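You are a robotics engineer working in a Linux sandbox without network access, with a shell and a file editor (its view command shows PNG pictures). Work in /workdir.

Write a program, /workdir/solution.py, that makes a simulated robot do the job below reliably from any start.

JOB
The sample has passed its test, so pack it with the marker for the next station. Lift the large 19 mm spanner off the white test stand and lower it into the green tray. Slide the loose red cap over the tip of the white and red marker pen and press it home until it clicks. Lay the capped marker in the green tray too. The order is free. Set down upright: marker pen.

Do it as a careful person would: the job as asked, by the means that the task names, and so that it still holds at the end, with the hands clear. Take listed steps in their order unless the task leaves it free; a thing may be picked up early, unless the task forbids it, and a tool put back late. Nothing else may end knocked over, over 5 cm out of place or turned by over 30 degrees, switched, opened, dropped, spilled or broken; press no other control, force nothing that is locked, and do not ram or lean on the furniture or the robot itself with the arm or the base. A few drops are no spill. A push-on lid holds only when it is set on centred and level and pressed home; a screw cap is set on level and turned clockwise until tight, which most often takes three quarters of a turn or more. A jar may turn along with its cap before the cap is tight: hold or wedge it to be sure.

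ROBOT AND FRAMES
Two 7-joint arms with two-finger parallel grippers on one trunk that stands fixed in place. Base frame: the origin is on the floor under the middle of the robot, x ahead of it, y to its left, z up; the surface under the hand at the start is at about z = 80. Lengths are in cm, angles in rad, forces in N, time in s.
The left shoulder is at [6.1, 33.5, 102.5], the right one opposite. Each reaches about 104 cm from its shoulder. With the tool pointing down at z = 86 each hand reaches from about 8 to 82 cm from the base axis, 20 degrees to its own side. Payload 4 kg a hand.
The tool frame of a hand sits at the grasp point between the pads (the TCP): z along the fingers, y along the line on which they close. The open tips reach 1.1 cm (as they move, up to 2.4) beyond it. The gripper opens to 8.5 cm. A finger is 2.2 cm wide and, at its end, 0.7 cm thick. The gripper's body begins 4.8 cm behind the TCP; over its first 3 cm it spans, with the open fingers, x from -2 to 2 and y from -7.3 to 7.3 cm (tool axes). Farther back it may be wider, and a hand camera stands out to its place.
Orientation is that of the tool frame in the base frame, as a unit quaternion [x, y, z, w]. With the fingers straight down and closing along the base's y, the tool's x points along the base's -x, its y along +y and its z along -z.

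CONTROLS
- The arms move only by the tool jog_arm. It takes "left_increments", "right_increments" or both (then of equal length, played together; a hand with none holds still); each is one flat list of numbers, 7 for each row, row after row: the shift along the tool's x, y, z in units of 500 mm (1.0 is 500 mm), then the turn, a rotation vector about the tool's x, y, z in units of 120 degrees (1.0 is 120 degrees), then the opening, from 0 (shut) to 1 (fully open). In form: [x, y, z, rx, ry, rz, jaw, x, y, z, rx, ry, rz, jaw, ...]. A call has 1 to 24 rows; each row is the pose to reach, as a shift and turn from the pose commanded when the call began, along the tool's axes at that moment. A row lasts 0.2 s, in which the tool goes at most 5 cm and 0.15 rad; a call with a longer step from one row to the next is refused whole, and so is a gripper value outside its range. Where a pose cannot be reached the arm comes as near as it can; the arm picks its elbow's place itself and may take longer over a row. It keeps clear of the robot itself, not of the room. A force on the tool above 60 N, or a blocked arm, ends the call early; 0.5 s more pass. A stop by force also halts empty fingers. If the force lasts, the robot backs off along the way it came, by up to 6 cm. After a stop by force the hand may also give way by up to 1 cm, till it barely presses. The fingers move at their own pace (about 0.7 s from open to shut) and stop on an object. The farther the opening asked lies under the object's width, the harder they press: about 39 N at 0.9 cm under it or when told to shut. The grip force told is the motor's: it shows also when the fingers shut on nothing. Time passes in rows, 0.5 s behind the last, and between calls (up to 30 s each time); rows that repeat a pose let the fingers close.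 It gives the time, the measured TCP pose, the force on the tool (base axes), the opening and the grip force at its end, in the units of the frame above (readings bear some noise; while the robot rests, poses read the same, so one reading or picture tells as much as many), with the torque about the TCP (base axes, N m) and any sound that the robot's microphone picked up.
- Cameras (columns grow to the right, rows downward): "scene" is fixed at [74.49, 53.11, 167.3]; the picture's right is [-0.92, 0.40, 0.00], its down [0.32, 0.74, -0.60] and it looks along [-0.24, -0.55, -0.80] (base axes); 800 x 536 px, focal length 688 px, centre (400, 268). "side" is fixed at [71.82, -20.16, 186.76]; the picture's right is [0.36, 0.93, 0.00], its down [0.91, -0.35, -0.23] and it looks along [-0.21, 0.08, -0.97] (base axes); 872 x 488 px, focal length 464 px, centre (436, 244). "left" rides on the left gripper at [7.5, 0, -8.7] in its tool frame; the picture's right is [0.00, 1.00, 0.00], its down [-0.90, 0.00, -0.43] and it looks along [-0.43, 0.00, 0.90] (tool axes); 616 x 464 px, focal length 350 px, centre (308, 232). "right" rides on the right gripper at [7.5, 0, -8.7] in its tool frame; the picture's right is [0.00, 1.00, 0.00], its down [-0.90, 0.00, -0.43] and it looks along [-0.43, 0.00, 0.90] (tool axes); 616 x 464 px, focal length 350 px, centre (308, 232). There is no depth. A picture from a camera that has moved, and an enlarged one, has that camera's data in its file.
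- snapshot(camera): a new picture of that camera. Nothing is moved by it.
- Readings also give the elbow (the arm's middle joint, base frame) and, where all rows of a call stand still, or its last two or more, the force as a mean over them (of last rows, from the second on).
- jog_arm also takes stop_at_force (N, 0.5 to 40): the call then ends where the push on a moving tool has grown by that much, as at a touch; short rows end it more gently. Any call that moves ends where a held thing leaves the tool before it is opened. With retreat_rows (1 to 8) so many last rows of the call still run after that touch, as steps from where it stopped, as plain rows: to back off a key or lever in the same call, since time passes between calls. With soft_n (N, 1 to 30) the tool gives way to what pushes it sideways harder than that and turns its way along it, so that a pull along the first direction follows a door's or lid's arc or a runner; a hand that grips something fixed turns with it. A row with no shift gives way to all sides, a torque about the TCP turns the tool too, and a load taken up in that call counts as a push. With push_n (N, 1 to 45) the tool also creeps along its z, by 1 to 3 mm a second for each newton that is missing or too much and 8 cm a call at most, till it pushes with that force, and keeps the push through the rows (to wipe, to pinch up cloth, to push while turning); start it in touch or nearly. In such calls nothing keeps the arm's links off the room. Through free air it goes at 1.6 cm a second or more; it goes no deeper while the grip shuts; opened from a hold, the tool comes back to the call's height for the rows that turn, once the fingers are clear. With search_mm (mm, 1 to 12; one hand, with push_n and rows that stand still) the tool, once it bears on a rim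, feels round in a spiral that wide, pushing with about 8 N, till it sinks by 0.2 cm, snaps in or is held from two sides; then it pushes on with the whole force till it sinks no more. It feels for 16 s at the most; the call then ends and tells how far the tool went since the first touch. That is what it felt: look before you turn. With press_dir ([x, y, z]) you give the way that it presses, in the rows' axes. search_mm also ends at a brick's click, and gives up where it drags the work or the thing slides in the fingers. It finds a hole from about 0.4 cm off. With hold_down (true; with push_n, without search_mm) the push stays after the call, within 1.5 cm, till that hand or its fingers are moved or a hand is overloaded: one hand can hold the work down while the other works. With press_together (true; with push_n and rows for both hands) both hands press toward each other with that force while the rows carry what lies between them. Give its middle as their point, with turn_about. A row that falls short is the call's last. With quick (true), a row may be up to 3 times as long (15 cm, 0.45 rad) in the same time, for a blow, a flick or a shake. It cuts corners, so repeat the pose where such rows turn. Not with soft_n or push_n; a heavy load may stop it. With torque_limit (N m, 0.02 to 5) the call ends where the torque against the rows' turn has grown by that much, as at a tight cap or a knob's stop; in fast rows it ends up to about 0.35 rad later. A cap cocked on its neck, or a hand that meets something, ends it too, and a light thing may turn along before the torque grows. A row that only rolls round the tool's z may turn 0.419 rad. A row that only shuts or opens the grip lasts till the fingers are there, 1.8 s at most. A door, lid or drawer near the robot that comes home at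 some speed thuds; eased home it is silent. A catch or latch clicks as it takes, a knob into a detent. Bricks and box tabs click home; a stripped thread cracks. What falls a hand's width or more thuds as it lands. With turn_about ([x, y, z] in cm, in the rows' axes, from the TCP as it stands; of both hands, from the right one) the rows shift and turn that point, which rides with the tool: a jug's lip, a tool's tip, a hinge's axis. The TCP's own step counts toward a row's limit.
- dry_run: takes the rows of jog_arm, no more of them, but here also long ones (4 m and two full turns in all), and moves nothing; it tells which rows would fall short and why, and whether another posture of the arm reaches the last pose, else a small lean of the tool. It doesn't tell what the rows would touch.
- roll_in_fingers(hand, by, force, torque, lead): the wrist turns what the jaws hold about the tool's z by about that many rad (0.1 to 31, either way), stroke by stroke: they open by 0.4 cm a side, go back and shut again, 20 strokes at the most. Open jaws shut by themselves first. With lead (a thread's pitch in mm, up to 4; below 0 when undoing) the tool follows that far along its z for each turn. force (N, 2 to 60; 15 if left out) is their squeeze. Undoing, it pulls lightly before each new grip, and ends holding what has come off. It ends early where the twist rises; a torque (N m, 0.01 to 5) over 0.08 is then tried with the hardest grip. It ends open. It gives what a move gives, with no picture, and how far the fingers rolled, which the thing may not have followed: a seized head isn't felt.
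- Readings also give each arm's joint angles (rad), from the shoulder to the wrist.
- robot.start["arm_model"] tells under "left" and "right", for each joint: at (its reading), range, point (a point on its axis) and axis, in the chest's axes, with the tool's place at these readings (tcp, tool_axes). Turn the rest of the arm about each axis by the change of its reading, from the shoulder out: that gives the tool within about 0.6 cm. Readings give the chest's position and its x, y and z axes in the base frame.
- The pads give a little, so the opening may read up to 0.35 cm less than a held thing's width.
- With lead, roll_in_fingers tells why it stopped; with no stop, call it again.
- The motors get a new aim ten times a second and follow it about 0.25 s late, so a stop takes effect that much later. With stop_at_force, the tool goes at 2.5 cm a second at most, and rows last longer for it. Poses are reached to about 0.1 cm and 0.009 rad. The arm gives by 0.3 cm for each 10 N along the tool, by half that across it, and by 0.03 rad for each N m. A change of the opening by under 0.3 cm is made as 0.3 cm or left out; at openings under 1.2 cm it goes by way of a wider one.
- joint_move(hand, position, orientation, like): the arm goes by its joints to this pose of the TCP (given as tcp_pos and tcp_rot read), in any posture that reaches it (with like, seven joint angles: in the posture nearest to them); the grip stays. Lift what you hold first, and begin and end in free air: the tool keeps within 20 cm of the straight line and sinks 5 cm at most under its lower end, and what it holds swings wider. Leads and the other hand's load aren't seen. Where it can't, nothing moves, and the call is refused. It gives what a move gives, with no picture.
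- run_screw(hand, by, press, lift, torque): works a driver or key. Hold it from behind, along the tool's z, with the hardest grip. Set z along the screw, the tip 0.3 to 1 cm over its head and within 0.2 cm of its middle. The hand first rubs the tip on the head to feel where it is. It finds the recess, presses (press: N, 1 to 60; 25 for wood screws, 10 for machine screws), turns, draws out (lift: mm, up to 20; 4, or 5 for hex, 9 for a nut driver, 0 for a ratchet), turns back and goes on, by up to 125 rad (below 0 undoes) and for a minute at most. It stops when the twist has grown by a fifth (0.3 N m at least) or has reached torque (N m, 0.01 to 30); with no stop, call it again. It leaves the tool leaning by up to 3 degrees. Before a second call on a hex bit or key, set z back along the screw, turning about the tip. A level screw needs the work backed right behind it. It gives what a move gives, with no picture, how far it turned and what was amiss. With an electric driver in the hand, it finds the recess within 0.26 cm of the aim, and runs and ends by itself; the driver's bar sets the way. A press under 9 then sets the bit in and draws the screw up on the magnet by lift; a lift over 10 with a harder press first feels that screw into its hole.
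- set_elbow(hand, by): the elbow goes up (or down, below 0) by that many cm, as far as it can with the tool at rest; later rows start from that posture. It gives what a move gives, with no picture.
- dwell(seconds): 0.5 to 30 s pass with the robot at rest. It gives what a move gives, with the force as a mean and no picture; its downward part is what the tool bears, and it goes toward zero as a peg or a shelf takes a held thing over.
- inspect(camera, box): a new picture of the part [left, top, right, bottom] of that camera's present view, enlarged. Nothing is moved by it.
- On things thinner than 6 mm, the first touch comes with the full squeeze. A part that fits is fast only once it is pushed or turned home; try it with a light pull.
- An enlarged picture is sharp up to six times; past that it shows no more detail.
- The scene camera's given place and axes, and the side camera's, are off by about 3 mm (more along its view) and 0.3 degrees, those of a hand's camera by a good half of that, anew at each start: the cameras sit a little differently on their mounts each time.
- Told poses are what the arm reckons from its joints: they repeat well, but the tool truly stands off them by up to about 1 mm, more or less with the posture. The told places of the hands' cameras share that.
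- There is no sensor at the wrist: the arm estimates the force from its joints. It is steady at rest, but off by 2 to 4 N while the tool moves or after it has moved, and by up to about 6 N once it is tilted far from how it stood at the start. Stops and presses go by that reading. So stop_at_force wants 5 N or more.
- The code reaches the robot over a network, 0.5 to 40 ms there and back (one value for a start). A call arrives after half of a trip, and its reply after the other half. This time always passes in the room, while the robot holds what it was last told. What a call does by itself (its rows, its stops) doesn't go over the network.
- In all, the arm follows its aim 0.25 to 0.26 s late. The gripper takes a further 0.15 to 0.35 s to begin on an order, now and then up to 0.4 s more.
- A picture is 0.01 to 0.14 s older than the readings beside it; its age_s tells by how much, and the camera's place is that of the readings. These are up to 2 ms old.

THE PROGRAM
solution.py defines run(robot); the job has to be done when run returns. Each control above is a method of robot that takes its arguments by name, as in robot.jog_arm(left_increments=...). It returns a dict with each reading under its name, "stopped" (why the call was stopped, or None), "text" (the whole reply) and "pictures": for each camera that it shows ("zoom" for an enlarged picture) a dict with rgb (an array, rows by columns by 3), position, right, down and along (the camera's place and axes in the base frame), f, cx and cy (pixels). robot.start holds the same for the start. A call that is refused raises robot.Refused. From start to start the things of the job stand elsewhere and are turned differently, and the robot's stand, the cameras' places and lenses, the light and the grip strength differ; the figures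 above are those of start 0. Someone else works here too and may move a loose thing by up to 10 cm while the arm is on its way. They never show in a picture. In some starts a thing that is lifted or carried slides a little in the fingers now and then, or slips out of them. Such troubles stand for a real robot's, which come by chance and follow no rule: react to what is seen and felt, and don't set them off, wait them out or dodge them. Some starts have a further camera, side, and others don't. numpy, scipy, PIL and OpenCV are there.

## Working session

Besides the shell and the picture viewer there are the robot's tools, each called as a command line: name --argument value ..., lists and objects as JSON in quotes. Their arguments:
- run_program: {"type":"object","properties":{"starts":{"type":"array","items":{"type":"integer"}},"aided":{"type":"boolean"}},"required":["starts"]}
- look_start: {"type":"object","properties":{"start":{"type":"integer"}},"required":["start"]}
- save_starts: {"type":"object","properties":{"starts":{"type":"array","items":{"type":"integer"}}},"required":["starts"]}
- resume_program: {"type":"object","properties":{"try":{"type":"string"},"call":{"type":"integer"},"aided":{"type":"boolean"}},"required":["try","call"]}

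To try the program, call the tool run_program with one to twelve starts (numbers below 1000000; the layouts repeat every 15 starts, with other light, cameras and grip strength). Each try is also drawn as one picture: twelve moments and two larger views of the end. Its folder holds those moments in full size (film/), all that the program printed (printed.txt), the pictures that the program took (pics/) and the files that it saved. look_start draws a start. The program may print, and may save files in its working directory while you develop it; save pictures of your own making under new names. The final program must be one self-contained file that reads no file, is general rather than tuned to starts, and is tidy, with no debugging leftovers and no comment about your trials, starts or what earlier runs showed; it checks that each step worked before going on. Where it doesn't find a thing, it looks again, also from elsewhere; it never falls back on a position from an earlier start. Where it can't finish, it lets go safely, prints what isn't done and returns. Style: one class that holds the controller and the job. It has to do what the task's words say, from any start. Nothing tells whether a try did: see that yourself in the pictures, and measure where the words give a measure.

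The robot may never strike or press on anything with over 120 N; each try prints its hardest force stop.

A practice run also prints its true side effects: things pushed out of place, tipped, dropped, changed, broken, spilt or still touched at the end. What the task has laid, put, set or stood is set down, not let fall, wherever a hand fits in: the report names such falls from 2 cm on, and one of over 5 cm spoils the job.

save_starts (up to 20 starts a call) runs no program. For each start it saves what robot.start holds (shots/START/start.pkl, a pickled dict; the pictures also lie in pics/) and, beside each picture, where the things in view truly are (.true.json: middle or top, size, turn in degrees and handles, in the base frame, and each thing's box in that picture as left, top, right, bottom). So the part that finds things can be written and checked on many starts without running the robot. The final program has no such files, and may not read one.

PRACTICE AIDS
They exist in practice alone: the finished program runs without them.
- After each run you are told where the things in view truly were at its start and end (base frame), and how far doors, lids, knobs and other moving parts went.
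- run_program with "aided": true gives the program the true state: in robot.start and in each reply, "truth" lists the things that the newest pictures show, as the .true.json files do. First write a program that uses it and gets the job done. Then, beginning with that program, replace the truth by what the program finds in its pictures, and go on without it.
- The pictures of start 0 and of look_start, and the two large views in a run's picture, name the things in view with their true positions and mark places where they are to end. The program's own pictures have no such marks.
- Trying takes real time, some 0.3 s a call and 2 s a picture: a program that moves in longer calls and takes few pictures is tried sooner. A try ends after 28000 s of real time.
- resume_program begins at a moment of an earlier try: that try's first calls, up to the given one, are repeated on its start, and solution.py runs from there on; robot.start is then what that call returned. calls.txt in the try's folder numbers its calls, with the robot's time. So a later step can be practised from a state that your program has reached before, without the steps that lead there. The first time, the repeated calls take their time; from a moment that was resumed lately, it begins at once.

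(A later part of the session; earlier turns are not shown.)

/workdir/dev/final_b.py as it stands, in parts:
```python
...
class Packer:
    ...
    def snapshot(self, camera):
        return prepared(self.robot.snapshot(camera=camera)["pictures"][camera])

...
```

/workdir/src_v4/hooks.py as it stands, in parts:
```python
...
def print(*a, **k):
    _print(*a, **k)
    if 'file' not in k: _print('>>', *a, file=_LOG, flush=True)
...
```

View /workdir/runs/030_start214/film.png

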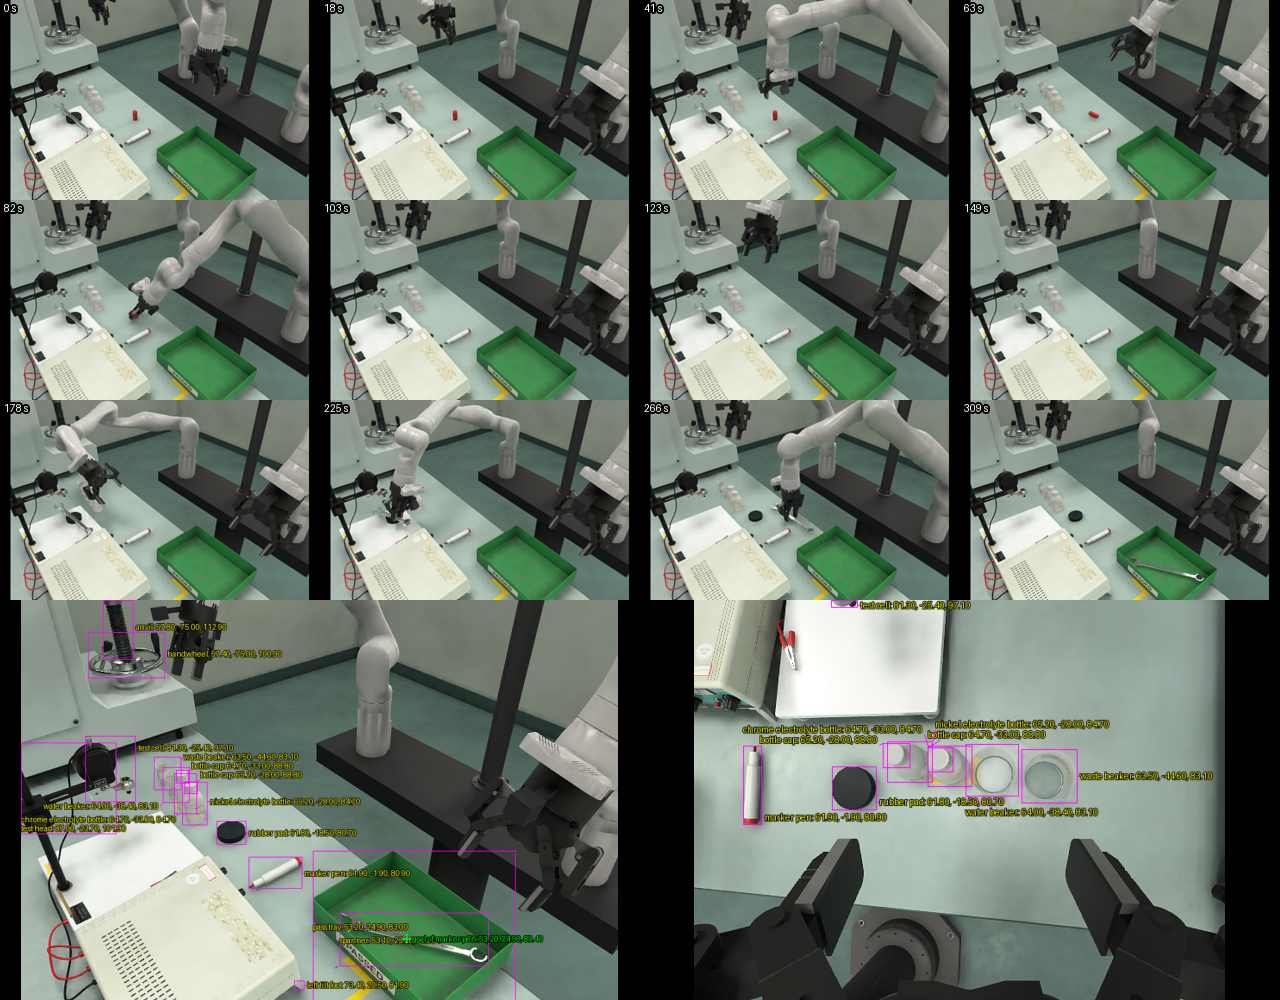

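```bash
cd /workdir; sed -n 150,280p runs/030_start214/calls.txt | tr '\n' ';'; echo; cat src/a_head.py | head -120
```

```text
150 171.4 s snapshot;151 172.0 s dry_run;152 174.8 s jog_arm;153 174.8 s snapshot;154 174.9 s dry_run;155 177.7 s jog_arm;156 177.7 s snapshot;157 177.9 s dry_run;158 181.0 s jog_arm;159 181.1 s snapshot;160 181.2 s dry_run;161 183.9 s jog_arm;162 184.0 s snapshot;163 184.6 s dry_run;164 186.3 s jog_arm;165 186.3 s snapshot;166 186.5 s dry_run;167 190.0 s jog_arm;168 190.1 s snapshot;169 190.2 s dry_run;170 192.3 s jog_arm;171 192.4 s snapshot;172 192.5 s dry_run;173 195.8 s jog_arm;174 195.9 s snapshot;175 196.0 s dry_run;176 197.8 s jog_arm;177 197.8 s snapshot;178 197.9 s dry_run;179 201.5 s jog_arm;180 201.5 s snapshot;181 201.7 s dry_run;182 203.8 s jog_arm;183 203.8 s snapshot;184 204.0 s dry_run;185 207.3 s jog_arm;186 207.4 s snapshot;187 209.2 s dry_run;188 213.7 s jog_arm;189 213.7 s snapshot;190 215.8 s jog_arm;191 215.8 s snapshot;192 216.7 s jog_arm;193 219.2 s jog_arm;194 220.0 s jog_arm;195 221.3 s jog_arm;196 222.9 s jog_arm;197 225.2 s dry_run;198 230.6 s jog_arm;199 232.3 s jog_arm;200 232.5 s dry_run;201 235.6 s jog_arm;202 235.7 s snapshot;203 235.8 s dry_run;204 237.8 s jog_arm;205 237.8 s snapshot;206 238.0 s dry_run;207 242.5 s jog_arm;208 242.5 s snapshot;209 245.1 s dry_run;210 247.2 s jog_arm;211 247.6 s dry_run;212 247.7 s dry_run;213 247.7 s dry_run;214 247.8 s dry_run;215 247.9 s dry_run;216 247.9 s dry_run;217 248.0 s dry_run;218 248.0 s dry_run;219 248.2 s dry_run;220 248.2 s dry_run;221 248.2 s dry_run;222 248.3 s dry_run;223 248.5 s dry_run;224 248.5 s dry_run;225 248.5 s dry_run;226 248.6 s dry_run;227 248.7 s dry_run;228 248.8 s dry_run;229 248.8 s dry_run;230 248.8 s dry_run;231 249.0 s dry_run;232 249.0 s dry_run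;233 249.1 s dry_run;234 249.1 s dry_run;235 249.2 s dry_run;236 251.6 s jog_arm;237 256.8 s joint_move;238 256.9 s dry_run;239 260.3 s jog_arm;240 260.3 s snapshot;241 262.4 s jog_arm;242 262.5 s snapshot;243 263.4 s jog_arm;244 265.9 s jog_arm;245 266.6 s jog_arm;246 268.0 s jog_arm;247 269.5 s jog_arm;248 272.1 s dry_run;249 277.1 s jog_arm;250 277.8 s jog_arm;251 278.0 s dry_run;252 281.8 s jog_arm;253 281.8 s snapshot;254 281.9 s snapshot;255 282.5 s dry_run;256 283.7 s jog_arm;257 287.2 s jog_arm;258 289.8 s jog_arm;259 291.2 s jog_arm;260 291.9 s jog_arm;261 293.2 s jog_arm;262 295.8 s jog_arm;263 295.8 s snapshot;264 295.9 s inspect;265 296.2 s dry_run;266 299.9 s jog_arm;267 300.1 s dry_run;268 302.6 s jog_arm;269 302.7 s inspect;270 303.0 s dry_run;271 304.1 s jog_arm;272 304.1 s inspect;273 304.4 s dry_run;274 305.5 s jog_arm;275 305.6 s inspect;276 305.8 s dry_run;277 307.0 s jog_arm;278 307.0 s inspect;279 307.3 s dry_run;280 309.2 s jog_arm;
"""Cap the marker and pack it, with the spanner, into the green tray.

Lengths are in cm. A pose is a 4 x 4 matrix. A thing's x axis is its long one: toward
the marker's tip, the cap's closed end or the spanner's open jaw. The capped marker is
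called the pen.
"""
from contextlib import suppress
from itertools import product

import cv2
import numpy as np
from numpy.linalg import inv, norm
from scipy import fft, ndimage
from scipy.spatial.distance import cdist
from scipy.spatial.transform import Rotation

X, Y, Z = np.eye(3)
BENCH = 80.0
AREA = np.array([[30.0, -65.0], [100.0, 75.0]])     # the part of the room that is searched
RIGHTMOST = -59                                     # the hands stay to the left of this y
CLUTTER = 11                                        # how tall unknown things are taken to be
MARGIN = 1.5                                        # room that is kept round a moving hand
SIDE = {"left": 1, "right": -1}
OTHER = {"left": "right", "right": "left"}
OPEN = 8.5
UPPER_ARM, FOREARM, HAND = 42.1, 31.4, 31.0
PLAIN_POSTURE = [0, 0.4, 0, 1.3, 0, 1.4, 0]         # joint angles with the elbow up and nothing wound
BARRED = 1000                                       # the cost of what can't be done
STANDOFF = 12                                       # from how far a hand closes in on a thing
# Lookouts for the left camera (mirrored for the right one): its place and what it looks at.
POSTS = [((63, 12, BENCH + 42), (68, 13)), ((64, 42, BENCH + 38), (70, 48)),
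         ((58, 5, BENCH + 34), (58, 0)), ((54, 8, BENCH + 36), (58, -25))]
PARKING = ((60, 41, BENCH + 40), (61, 34))

RED, GREEN, PLAIN = range(3)                        # what an outline encloses
# Round things as cylinders along x: from, to, radius, colour.
BARREL = [(-5.9, -5.1, 0.9, RED), (-5.1, 2.8, 0.9, PLAIN)]
ROUND = {
    "marker": BARREL + [(2.8, 4.9, 0.65, PLAIN), (4.9, 5.9, 0.2, RED)],
    "pen": BARREL + [(2.9, 7.3, 0.9, RED)],
    "cap": [(-2.2, 2.2, 0.9, RED)],
}
CAP_AT_NIB, CAP_HOME = 8.1, 5.1                     # places of the cap along the marker
CAP_FRONT = -0.6                                    # up to here the cap sticks out of the fingers
LYING = {"marker": 0.9, "pen": 0.9, "cap": 0.9, "spanner": 0.5}     # height of the long axis
# How lying things are gripped: the places along them, the best place, the best lean in
# degrees, and the costs of having the camera toward +x and toward -x.
LYING_GRASPS = {"marker": (np.arange(-4.5, 1.6, 0.5), 0.5, 0, (0, 1)), "cap": ([0.3, 0.6], 0.6, 35, (3, 0)),
                "pen": (np.arange(1, 6), 5, 35, (0, 0.5)), "spanner": (np.arange(-7, 6, 0.5), 0, 0, (0, 0))}
TRAY = np.array([13.5, 10.0, 6.0])                  # half length, half width, height
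TRAY_WALL, TRAY_FLOOR = 0.3, 0.4
PLATE_TOP, PAD_TOP, PAD_RADIUS = 83.8, 85.15, 3.05  # the test stand's plate and its rubber pad
# The test stand's measuring head and post, as balls, from the top of the pad.
STAND = np.array([(0, -1.6, 11, 1.6), (0, -1.9, 13, 1.9), (4.2, -1.3, 18.5, 3.8), (4.2, -1, 13, 2.5),
                  (8, 0, 13.5, 2.5), (12, 1.5, 13.5, 2.5), *((16, 2.8, z, 3) for z in range(7, 30, 4))])
BALANCE = 0.8                                       # where the spanner's weight bears on the pad
SEEN = {"marker": 0.14, "pen": 0.17, "cap": 0.27, "spanner": 0.15, "tray": 0.14}    # least match


def unit(v):
    return v / np.maximum(norm(v, axis=-1, keepdims=True), 1e-9)


def pose(place=(0, 0, 0), turn=(0, 0, 0)):
    """The pose (or poses) of a place and a rotation vector."""
    rotation = Rotation.from_rotvec(turn).as_matrix()
    result = np.zeros(np.broadcast_shapes(np.shape(place)[:-1], rotation.shape[:-2]) + (4, 4))
    result[..., :3, :3], result[..., :3, 3], result[..., 3, 3] = rotation, place, 1
    return result


def turned(axis, degrees):
    return pose(turn=np.multiply.outer(np.radians(degrees), axis))


def carried(poses, points):
    """Points given in the frame of each pose, in the frame that the poses are given in."""
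    return points @ np.swapaxes(poses[..., :3, :3], -1, -2) + poses[..., None, :3, 3]


def moved(change, balls):
    return np.column_stack([carried(change, balls[:, :3]), balls[:, 3]])


def raised(poses, height):
    return pose((0, 0, height)) @ poses


def backed(tools, distance):
    return tools @ pose((0, 0, -distance))


def gap_between(a, b):
    """The distance and the angle in degrees between poses."""
    change = inv(a) @ b
    cosine = (np.trace(change, axis1=-2, axis2=-1) - 2) / 2
    return norm(change[..., :3, 3], axis=-1), np.degrees(np.arccos(np.clip(cosine, -1, 1)))


def swing(start, end):
    """The shortest turn from one direction to another, as a rotation vector."""
    axis = np.cross(start, end)
    return unit(axis) * np.arctan2(norm(axis), start @ end)


def stands(thing):
    return thing[..., 2, 0] > 0.97


def propped(thing):
    return (abs(thing[..., 2, 0]) > 0.01) & ~stands(thing)


def hand_balls(opening):
    """The gripper, its camera and the wrist as balls (x, y, z, radius) in the tool's frame."""
    tip, half = finger_tip(opening), opening / 2
    finger = [(x, half + 0.35, tip - z, 0.45) for x in (-0.65, 0.65) for z in (0.45, 1.8, 3.2)]
    finger += [(0, half + 1.2, tip - 4.8, 1.4), (0, 3.2 + 0.6 * half, tip - 6.6, 1.4),
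               (0, 4.8 + 0.25 * half, -6.5, 1.5), (0, 3.4, -8.5, 2.0), (6, 2.2, -15.5, 3.0)]
    body = [(0, 0, -8.5, 3.6), (0, 0, -12, 3.9), (-4.2, 0, -9.2, 2.0), (-4.2, 0, -11.5, 2.0),
```

```bash
cd /workdir/runs/030_start214; python3 - <<'E'
from PIL import Image
import glob
names=['pics/060_left.png','pics/062_left.png','film/04_82s.png','pics/074_left.png','pics/078_left.png','pics/081_left.png']
ims=[Image.open(n).convert('RGB').resize((616,440)) for n in names]
M=Image.new('RGB',(616*3,880))
for i,im in enumerate(ims): M.paste(im,((i%3)*616,(i//3)*440))
M.save('/workdir/dev/m.png')
names=['pics/216_right.png','pics/218_right.png','film/09_225s.png','pics/230_right.png','pics/234_right.png','pics/237_right.png']
ims=[Image.open(n).convert('RGB').resize((616,440)) for n in names]
M=Image.new('RGB',(616*3,880))
for i,im in enumerate(ims): M.paste(im,((i%3)*616,(i//3)*440))
M.save('/workdir/dev/m2.png')
E
```

```text
(no output)
```

View /workdir/dev/m.png

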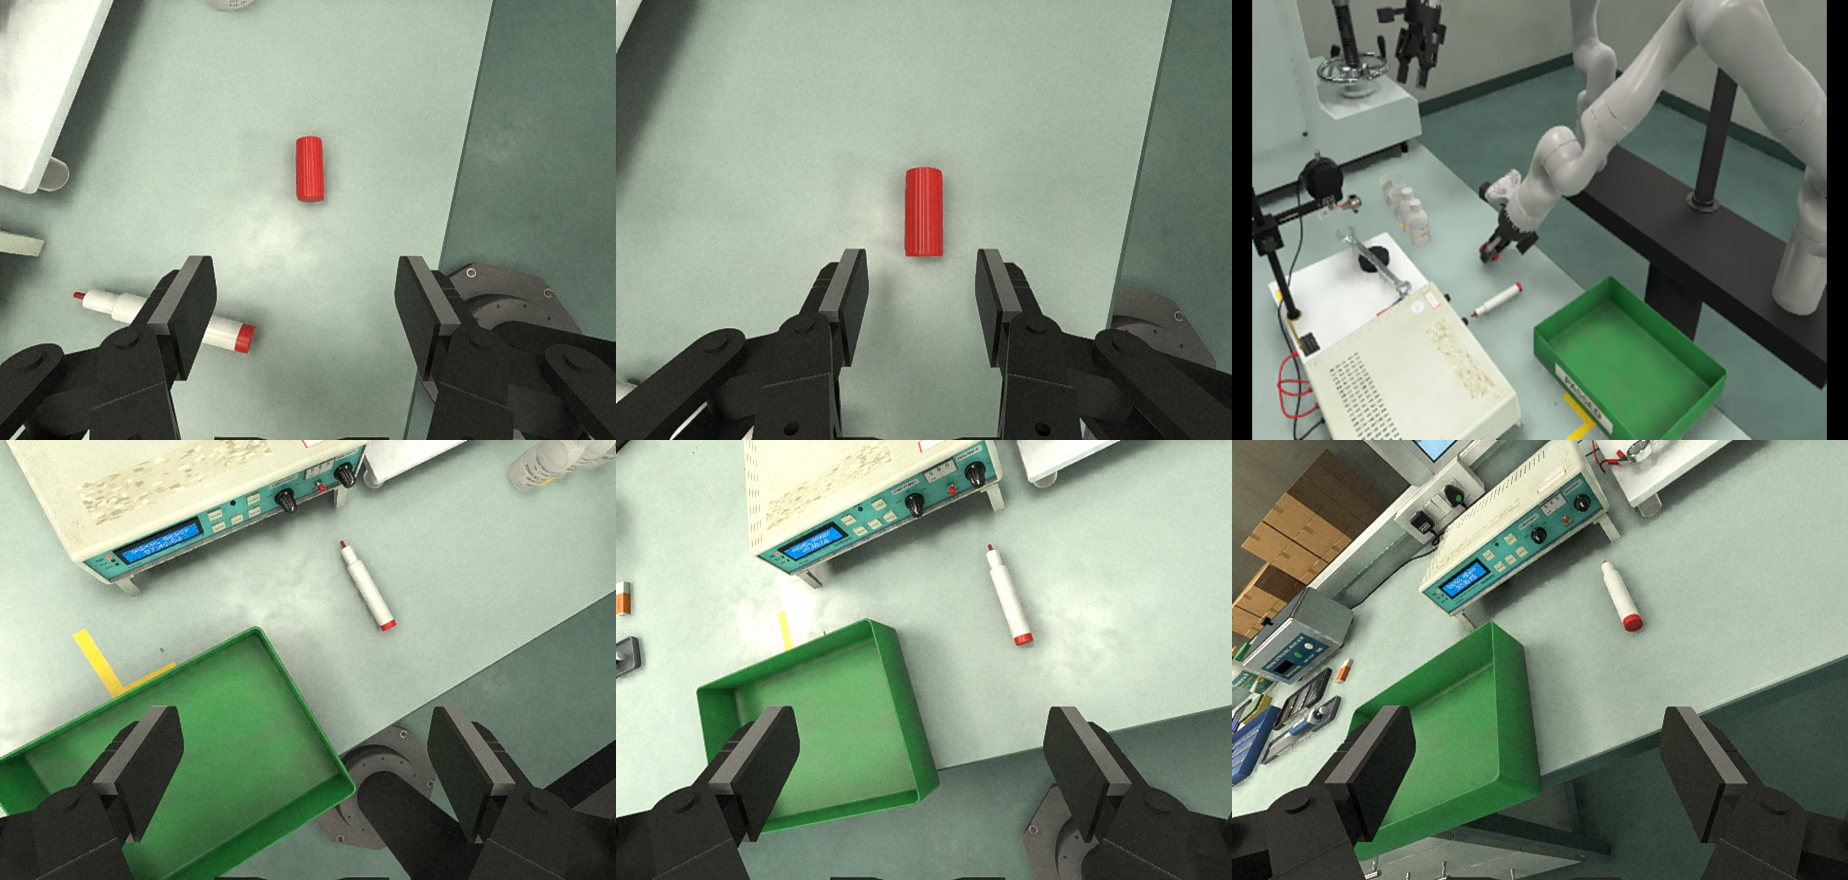

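View /workdir/dev/m2.png

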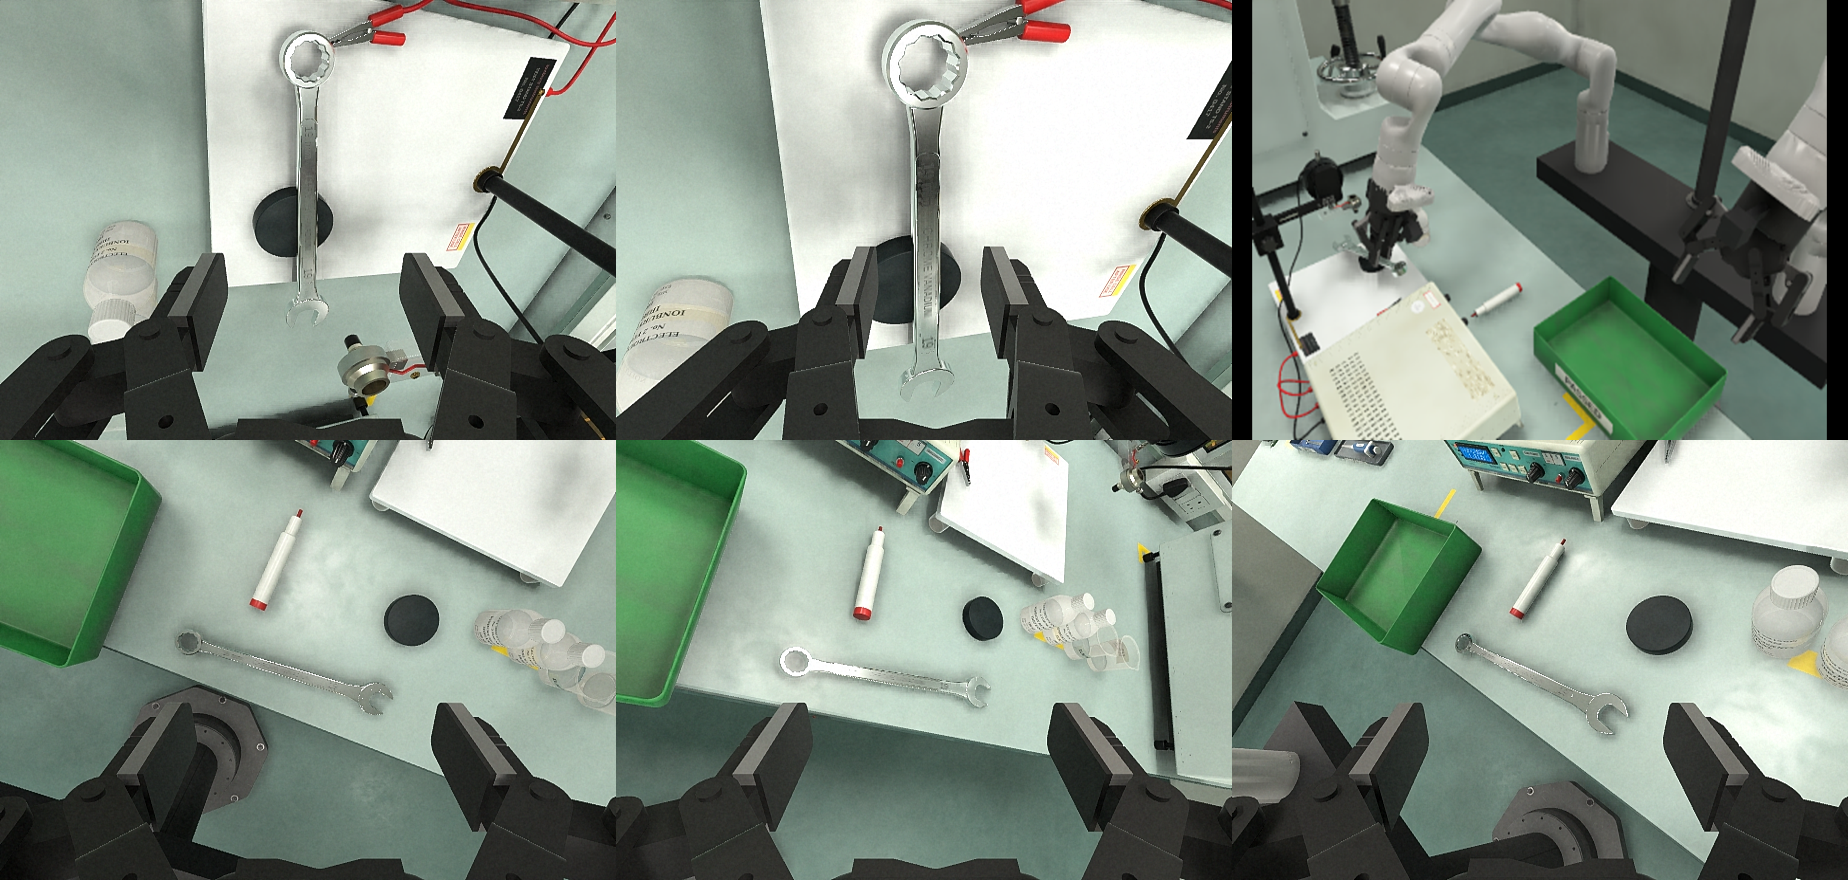

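```bash
cd /workdir; cp solution.py dev/final_b_copy.py; cmp solution.py dev/final_b.py && echo same; cat > solution.py <<'E'
import numpy as np
from PIL import Image
def run(robot):
    s = robot.start
    print(s["text"])
    for c in ("scene", "side", "right", "left"):
        try:
            r = robot.snapshot(camera=c)
        except Exception as e:
            print(e)
    print(r.get("truth"))
E
python3 -c "
from PIL import Image
im=Image.open('runs/030_start214/film/09_225s.png'); print(im.size)
w,h=im.size
im.crop((0,int(h*.3),int(w*.5),int(h*.85))).resize((1200,900),Image.LANCZOS).save('dev/m.png')"
```

```text
same
(640, 400)
```

resume_program --try "030_start214" --call 196 --aided true

```text
start 214: the program ran to its end; ended at 223 s after 4 calls; force stops 0; side effects: marker/cap tipped; marker/cap on the floor; spanner is still touched; picture: runs/031_start214/film.png
truly, at the start (base frame, cm): spanner middle [78.2, -22.9, 85.6], turned -82.0 degrees; pass tray top [53.2, 24.9, 80.4], turned 90.0 degrees; marker pen middle [61.9, -1.9, 80.9], turned -90.0 degrees; handwheel middle [57.4, -75.0, 100.9], turned to -0.0 degrees (shut -1350.0, open 1560.0); anvil middle [57.8, -75.0, 112.9], slid to -0.0 (shut -3.0, open 3.5); pass tray middle [53.2, 24.9, 83.0], turned 90.0 degrees; load lever middle [61.6, -88.9, 94.2], turned to -0.0 degrees (shut 0.0, open 60.0); stop key middle [73.7, 10.0, 87.9], slid to -0.0 (shut 0.0, open 0.2); list key middle [73.5, 6.3, 87.9], slid to -0.0 (shut 0.0, open 0.2); save key middle [73.4, 10.0, 85.7], slid to -0.0 (shut 0.0, open 0.2); start key middle [73.3, 8.1, 85.7], slid to -0.0 (shut 0.0, open 0.2); end point knob middle [72.5, 3.1, 86.3], turned to 0.0 degrees (shut -60.0, open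 60.0); mode key middle [73.3, 6.3, 85.7], slid to -0.0 (shut 0.0, open 0.2); marker cap middle [55.9, -12.0, 82.2], turned -90.0 degrees; reset button middle [72.4, -0.7, 86.0], slid to -0.0 (shut 0.0, open 0.2); balance knob middle [72.4, -3.3, 86.5], turned to 0.0 degrees (shut -120.0, open 120.0)
truly, at the end (base frame, cm): spanner middle [78.8, -23.0, 86.7], turned -78.0 degrees; pass tray top [53.2, 24.9, 80.4], turned 90.0 degrees; marker pen middle [61.9, -1.9, 80.9], turned -90.0 degrees; rubber pad middle [77.5, -23.8, 84.5], turned -90.0 degrees; test stand middle [84.1, -19.7, 94.4], turned -90.0 degrees; clip lever middle [80.9, -10.3, 84.2], turned to -0.0 degrees (shut 0.0, open 26.0); test cell middle [81.3, -25.4, 97.1], slid to -0.2 (shut -0.2, open 0.4); crocodile clip middle [79.9, -9.6, 84.2], turned -158.0 degrees; bottle cap middle [65.2, -28.0, 88.8], turned -123.0 degrees; balance knob middle [72.4, -3.3, 86.5], turned to 0.0 degrees (shut -120.0, open 120.0); test head middle [87.0, -23.7, 101.9], slid to 9.0 (shut 0.0, open 10.0); nickel electrolyte bottle middle [65.2, -28.0, 84.7], turned -123.0 degrees; right tilt foot middle [72.7, -4.3, 81.9], turned to -0.0 degrees (shut 0.0, open 95.0); stirrer lead middle [94.9, -16.2, 87.9]; reset button middle [72.4, -0.7, 86.0], slid to -0.0 (shut 0.0, open 0.2); bottle cap middle [64.7, -33.0, 88.8], turned -98.0 degrees
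truly, parts that move: handwheel turns from -1350 (shut) to 1560 (open) degrees: -0 at the start, -0 to -0 on the way, -0 at the end; anvil slides from -30 (shut) to 35 (open) mm: -0 at the start, -0 to -0 on the way, -0 at the end; load lever turns from 0 (shut) to 60 (open) degrees: -0 at the start, -0 to -0 on the way, -0 at the end; stop key slides from 0 (shut) to 2 (open) mm: -0 at the start, -0 to -0 on the way, -0 at the end; list key slides from 0 (shut) to 2 (open) mm: -0 at the start, -0 to -0 on the way, -0 at the end; save key slides from 0 (shut) to 2 (open) mm: -0 at the start, -0 to -0 on the way, -0 at the end; start key slides from 0 (shut) to 2 (open) mm: -0 at the start, -0 to -0 on the way, -0 at the end; end point knob turns from -60 (shut) to 60 (open) degrees: 0 at the start, 0 to 0 on the way, 0 at the end
0.0, -0.0, 102.49]
chest axes: [[1.0, 0.0, -0.0001], [0.0, 1.0, 0.0], [0.0001, 0.0, 1.0]]
[{'name': 'spanner', 'centre': [78.8, -23.0, 86.7], 'size': [25.8, 4.1, 1.1], 'yaw': -78.0, 'tilt': 15, 'foot_top_z': [83.0, 90.5]}, {'name': 'pass tray', 'top': [53.2, 24.9, 80.4], 'size': [26.4, 19.4], 'yaw': 90.0}, {'name': 'marker pen', 'centre': [61.9, -1.9, 80.9], 'size': [1.8, 1.8, 11.8], 'yaw': -90.0, 'tilt': 90, 'foot_top_z': [79.8, 81.9]}, {'name': 'rubber pad', 'centre': [77.5, -23.8, 84.5], 'size': [6.1, 6.1, 1.4], 'yaw': -90.0, 'tilt': 0, 'foot_top_z': [83.8, 85.2]}, {'name': 'test stand', 'centre': [84.1, -19.7, 94.4], 'size': [24.1, 25.7, 28.9], 'yaw': -90.0, 'tilt': 0, 'foot_top_z': [80.0, 108.9]}, {'name': 'clip lever', 'centre': [80.9, -10.3, 84.2], 'moves': 'turns', 'axis': [0.0, 0.0, 1.0], 'pivot': [80.5, -9.8, 84.2], 'now': -0.0, 'shut_open': [0.0, 26.0]}, {'name': 'test cell', 'centre': [81.3, -25.4, 97.1], 'handles': [[82.8, -25.4,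 107.4]], 'moves': 'slides', 'axis': [0.0, 0.0, 1.0], 'now': -0.2, 'shut_open': [-0.2, 0.4]}, {'name': 'crocodile clip', 'centre': [79.9, -9.6, 84.2], 'size': [5.3, 0.9, 0.8], 'yaw': -158.0, 'tilt': 0, 'foot_top_z': [83.8, 84.5]}, {'name': 'bottle cap', 'centre': [65.2, -28.0, 88.8], 'size': [2.4, 2.4, 1.8], 'yaw': -123.0, 'tilt': 0, 'foot_top_z': [87.9, 89.7]}, {'name': 'balance knob', 'centre': [72.4, -3.3, 86.5], 'handles': [[71.9, -3.3, 86.5]], 'moves': 'turns', 'axis': [0.99, -0.03, -0.13], 'pivot': [72.8, -3.3, 86.4], 'now': 0.0, 'shut_open': [-120.0, 120.0]}, {'name': 'test head', 'centre': [87.0, -23.7, 101.9], 'handles': [[82.8, -25.6, 102.7]], 'moves': 'slides', 'axis': [0.0, 0.0, 1.0], 'now': 9.0, 'shut_open': [0.0, 10.0]}, {'name': 'nickel electrolyte bottle', 'centre': [65.2, -28.0, 84.7], 'size': [4.4, 4.4, 9.4], 'yaw': -123.0, 'tilt': 0, 'foot_top_z': [80.0, 89.4]}, {'name': 'right tilt foot', 'centre': [72.7, -4.3, 81.9], 'moves': 'turns', 'axis': [-0.03, -1.0, 0.0], 'pivot': [73.2, -4.3, 83.3], 'now': -0.0, 'shut_open': [0.0, 95.0]}, {'name': 'stirrer lead', 'centre': [94.9, -16.2, 87.9], 'corners': [[101.9, 0.8, 80.8], [97.7, 2.4, 83.3], [84.0, -24.3, 105.8], [93.3, -25.4, 87.7]], 'top_z': 106.3}, {'name': 'reset button', 'centre': [72.4, -0.7, 86.0], 'handles': [[72.1, -0.7, 86.0]], 'moves': 'slides', 'axis': [0.99, -0.03, -0.13], 'now': -0.0, 'shut_open': [0.0, 0.2]}, {'name': 'bottle cap', 'centre': [64.7, -33.0, 88.8], 'size': [2.4, 2.4, 1.8], 'yaw': -98.0, 'tilt': 0, 'foot_top_z': [87.9, 89.7]}]
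```

View /workdir/dev/m.png

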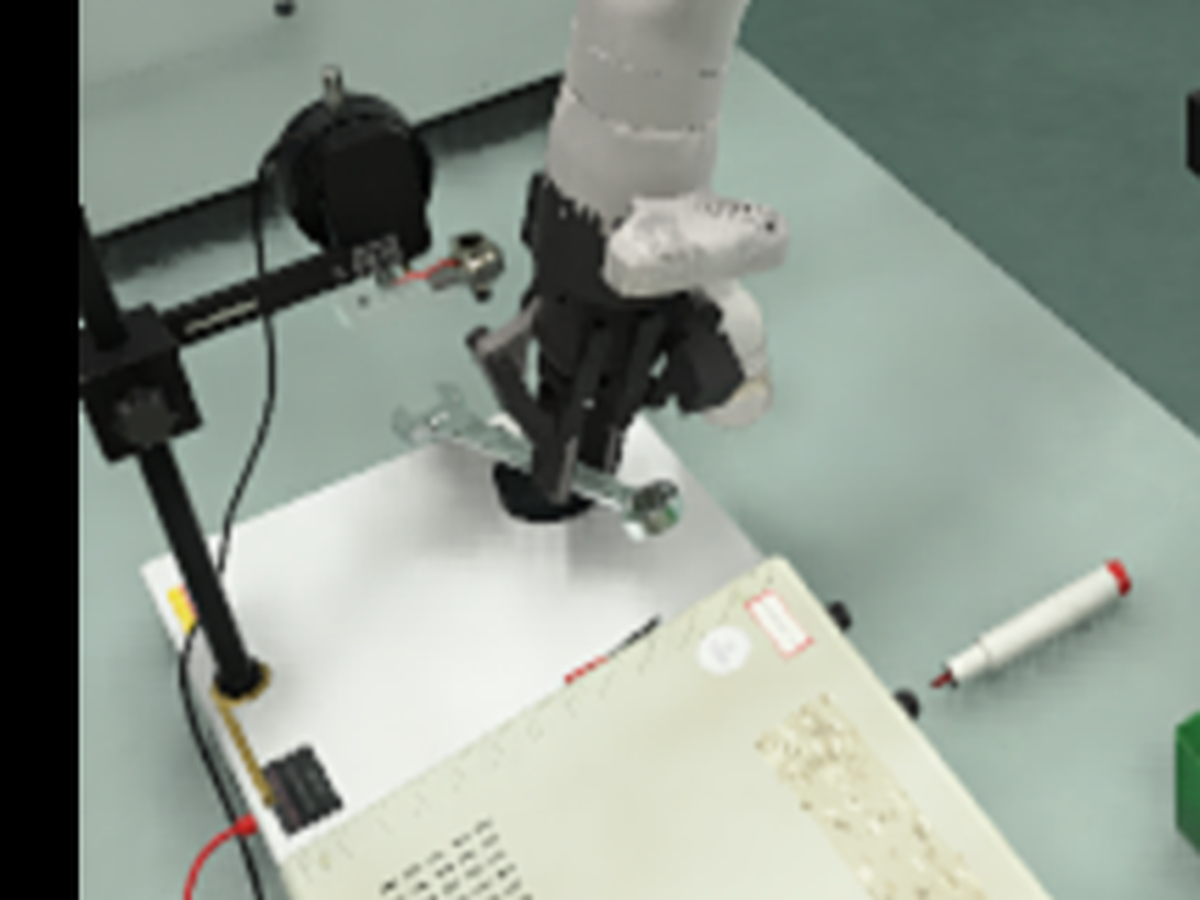

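```bash
cd /workdir; cp dev/final_b.py solution.py; head -30 runs/031_start214/printed.txt | cut -c1-300; ls runs/031_start214/pics | tail; python3 - <<'E'
from PIL import Image
import glob
names=sorted(glob.glob('/workdir/runs/031_start214/pics/*.png'))[-4:]
print(names)
ims=[Image.open(n).convert('RGB').resize((800,540)) for n in names]
M=Image.new('RGB',(1600,1080))
for i,im in enumerate(ims): M.paste(im,((i%2)*800,(i//2)*540))
M.save('/workdir/dev/m.png')
E
```

```text
time_s: 222.9
left_tcp_pos: [57.22, 39.19, 108.85]
left_tcp_rot: [0.969, 0.004, 0.232, 0.088]
left_contact_force: [1.8, -1.2, -0.1]
left_wrist_torque: [-0.01, 0.19, -0.04]
left_width: 8.53
left_gripper_force: 0.0
left_joint angles: [1.916, -0.831, 1.321, 1.639, 0.911, 1.218, -0.585]
left_elbow: [17.31, 61.51, 131.28]
right_tcp_pos: [77.42, -18.64, 89.41]
right_tcp_rot: [0.659, 0.734, 0.048, 0.158]
right_contact_force: [1.5, -1.1, -1.4]
right_wrist_torque: [0.19, 0.14, -0.21]
right_width: 1.69
right_gripper_force: 42.0
right_joint angles: [0.012, 1.105, -0.895, 0.834, 1.079, 1.306, 0.988]
right_elbow: [43.4, -33.29, 121.79]
right joints allow a turn about the tool's z of: [4.712, -2.094]
chest position: [0.0, -0.0, 102.49]
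chest axes: [[1.0, 0.0, -0.0001], [0.0, 1.0, 0.0], [0.0001, 0.0, 1.0]]
[{'name': 'spanner', 'centre': [78.8, -23.0, 86.7], 'size': [25.8, 4.1, 1.1], 'yaw': -78.0, 'tilt': 15, 'foot_top_z': [83.0, 90.5]}, {'name': 'pass tray', 'top': [53.2, 24.9, 80.4], 'size': [26.4, 19.4], 'yaw': 90.0}, {'name': 'marker pen', 'centre': [61.9, -1.9, 80.9], 'size': [1.8, 1.8, 11.8], 'ya
226_scene.json
226_scene.png
227_side.json
227_side.png
228_right.json
228_right.png
229_left.json
229_left.png
['/workdir/runs/031_start214/pics/226_scene.png', '/workdir/runs/031_start214/pics/227_side.png', '/workdir/runs/031_start214/pics/228_right.png', '/workdir/runs/031_start214/pics/229_left.png']
```

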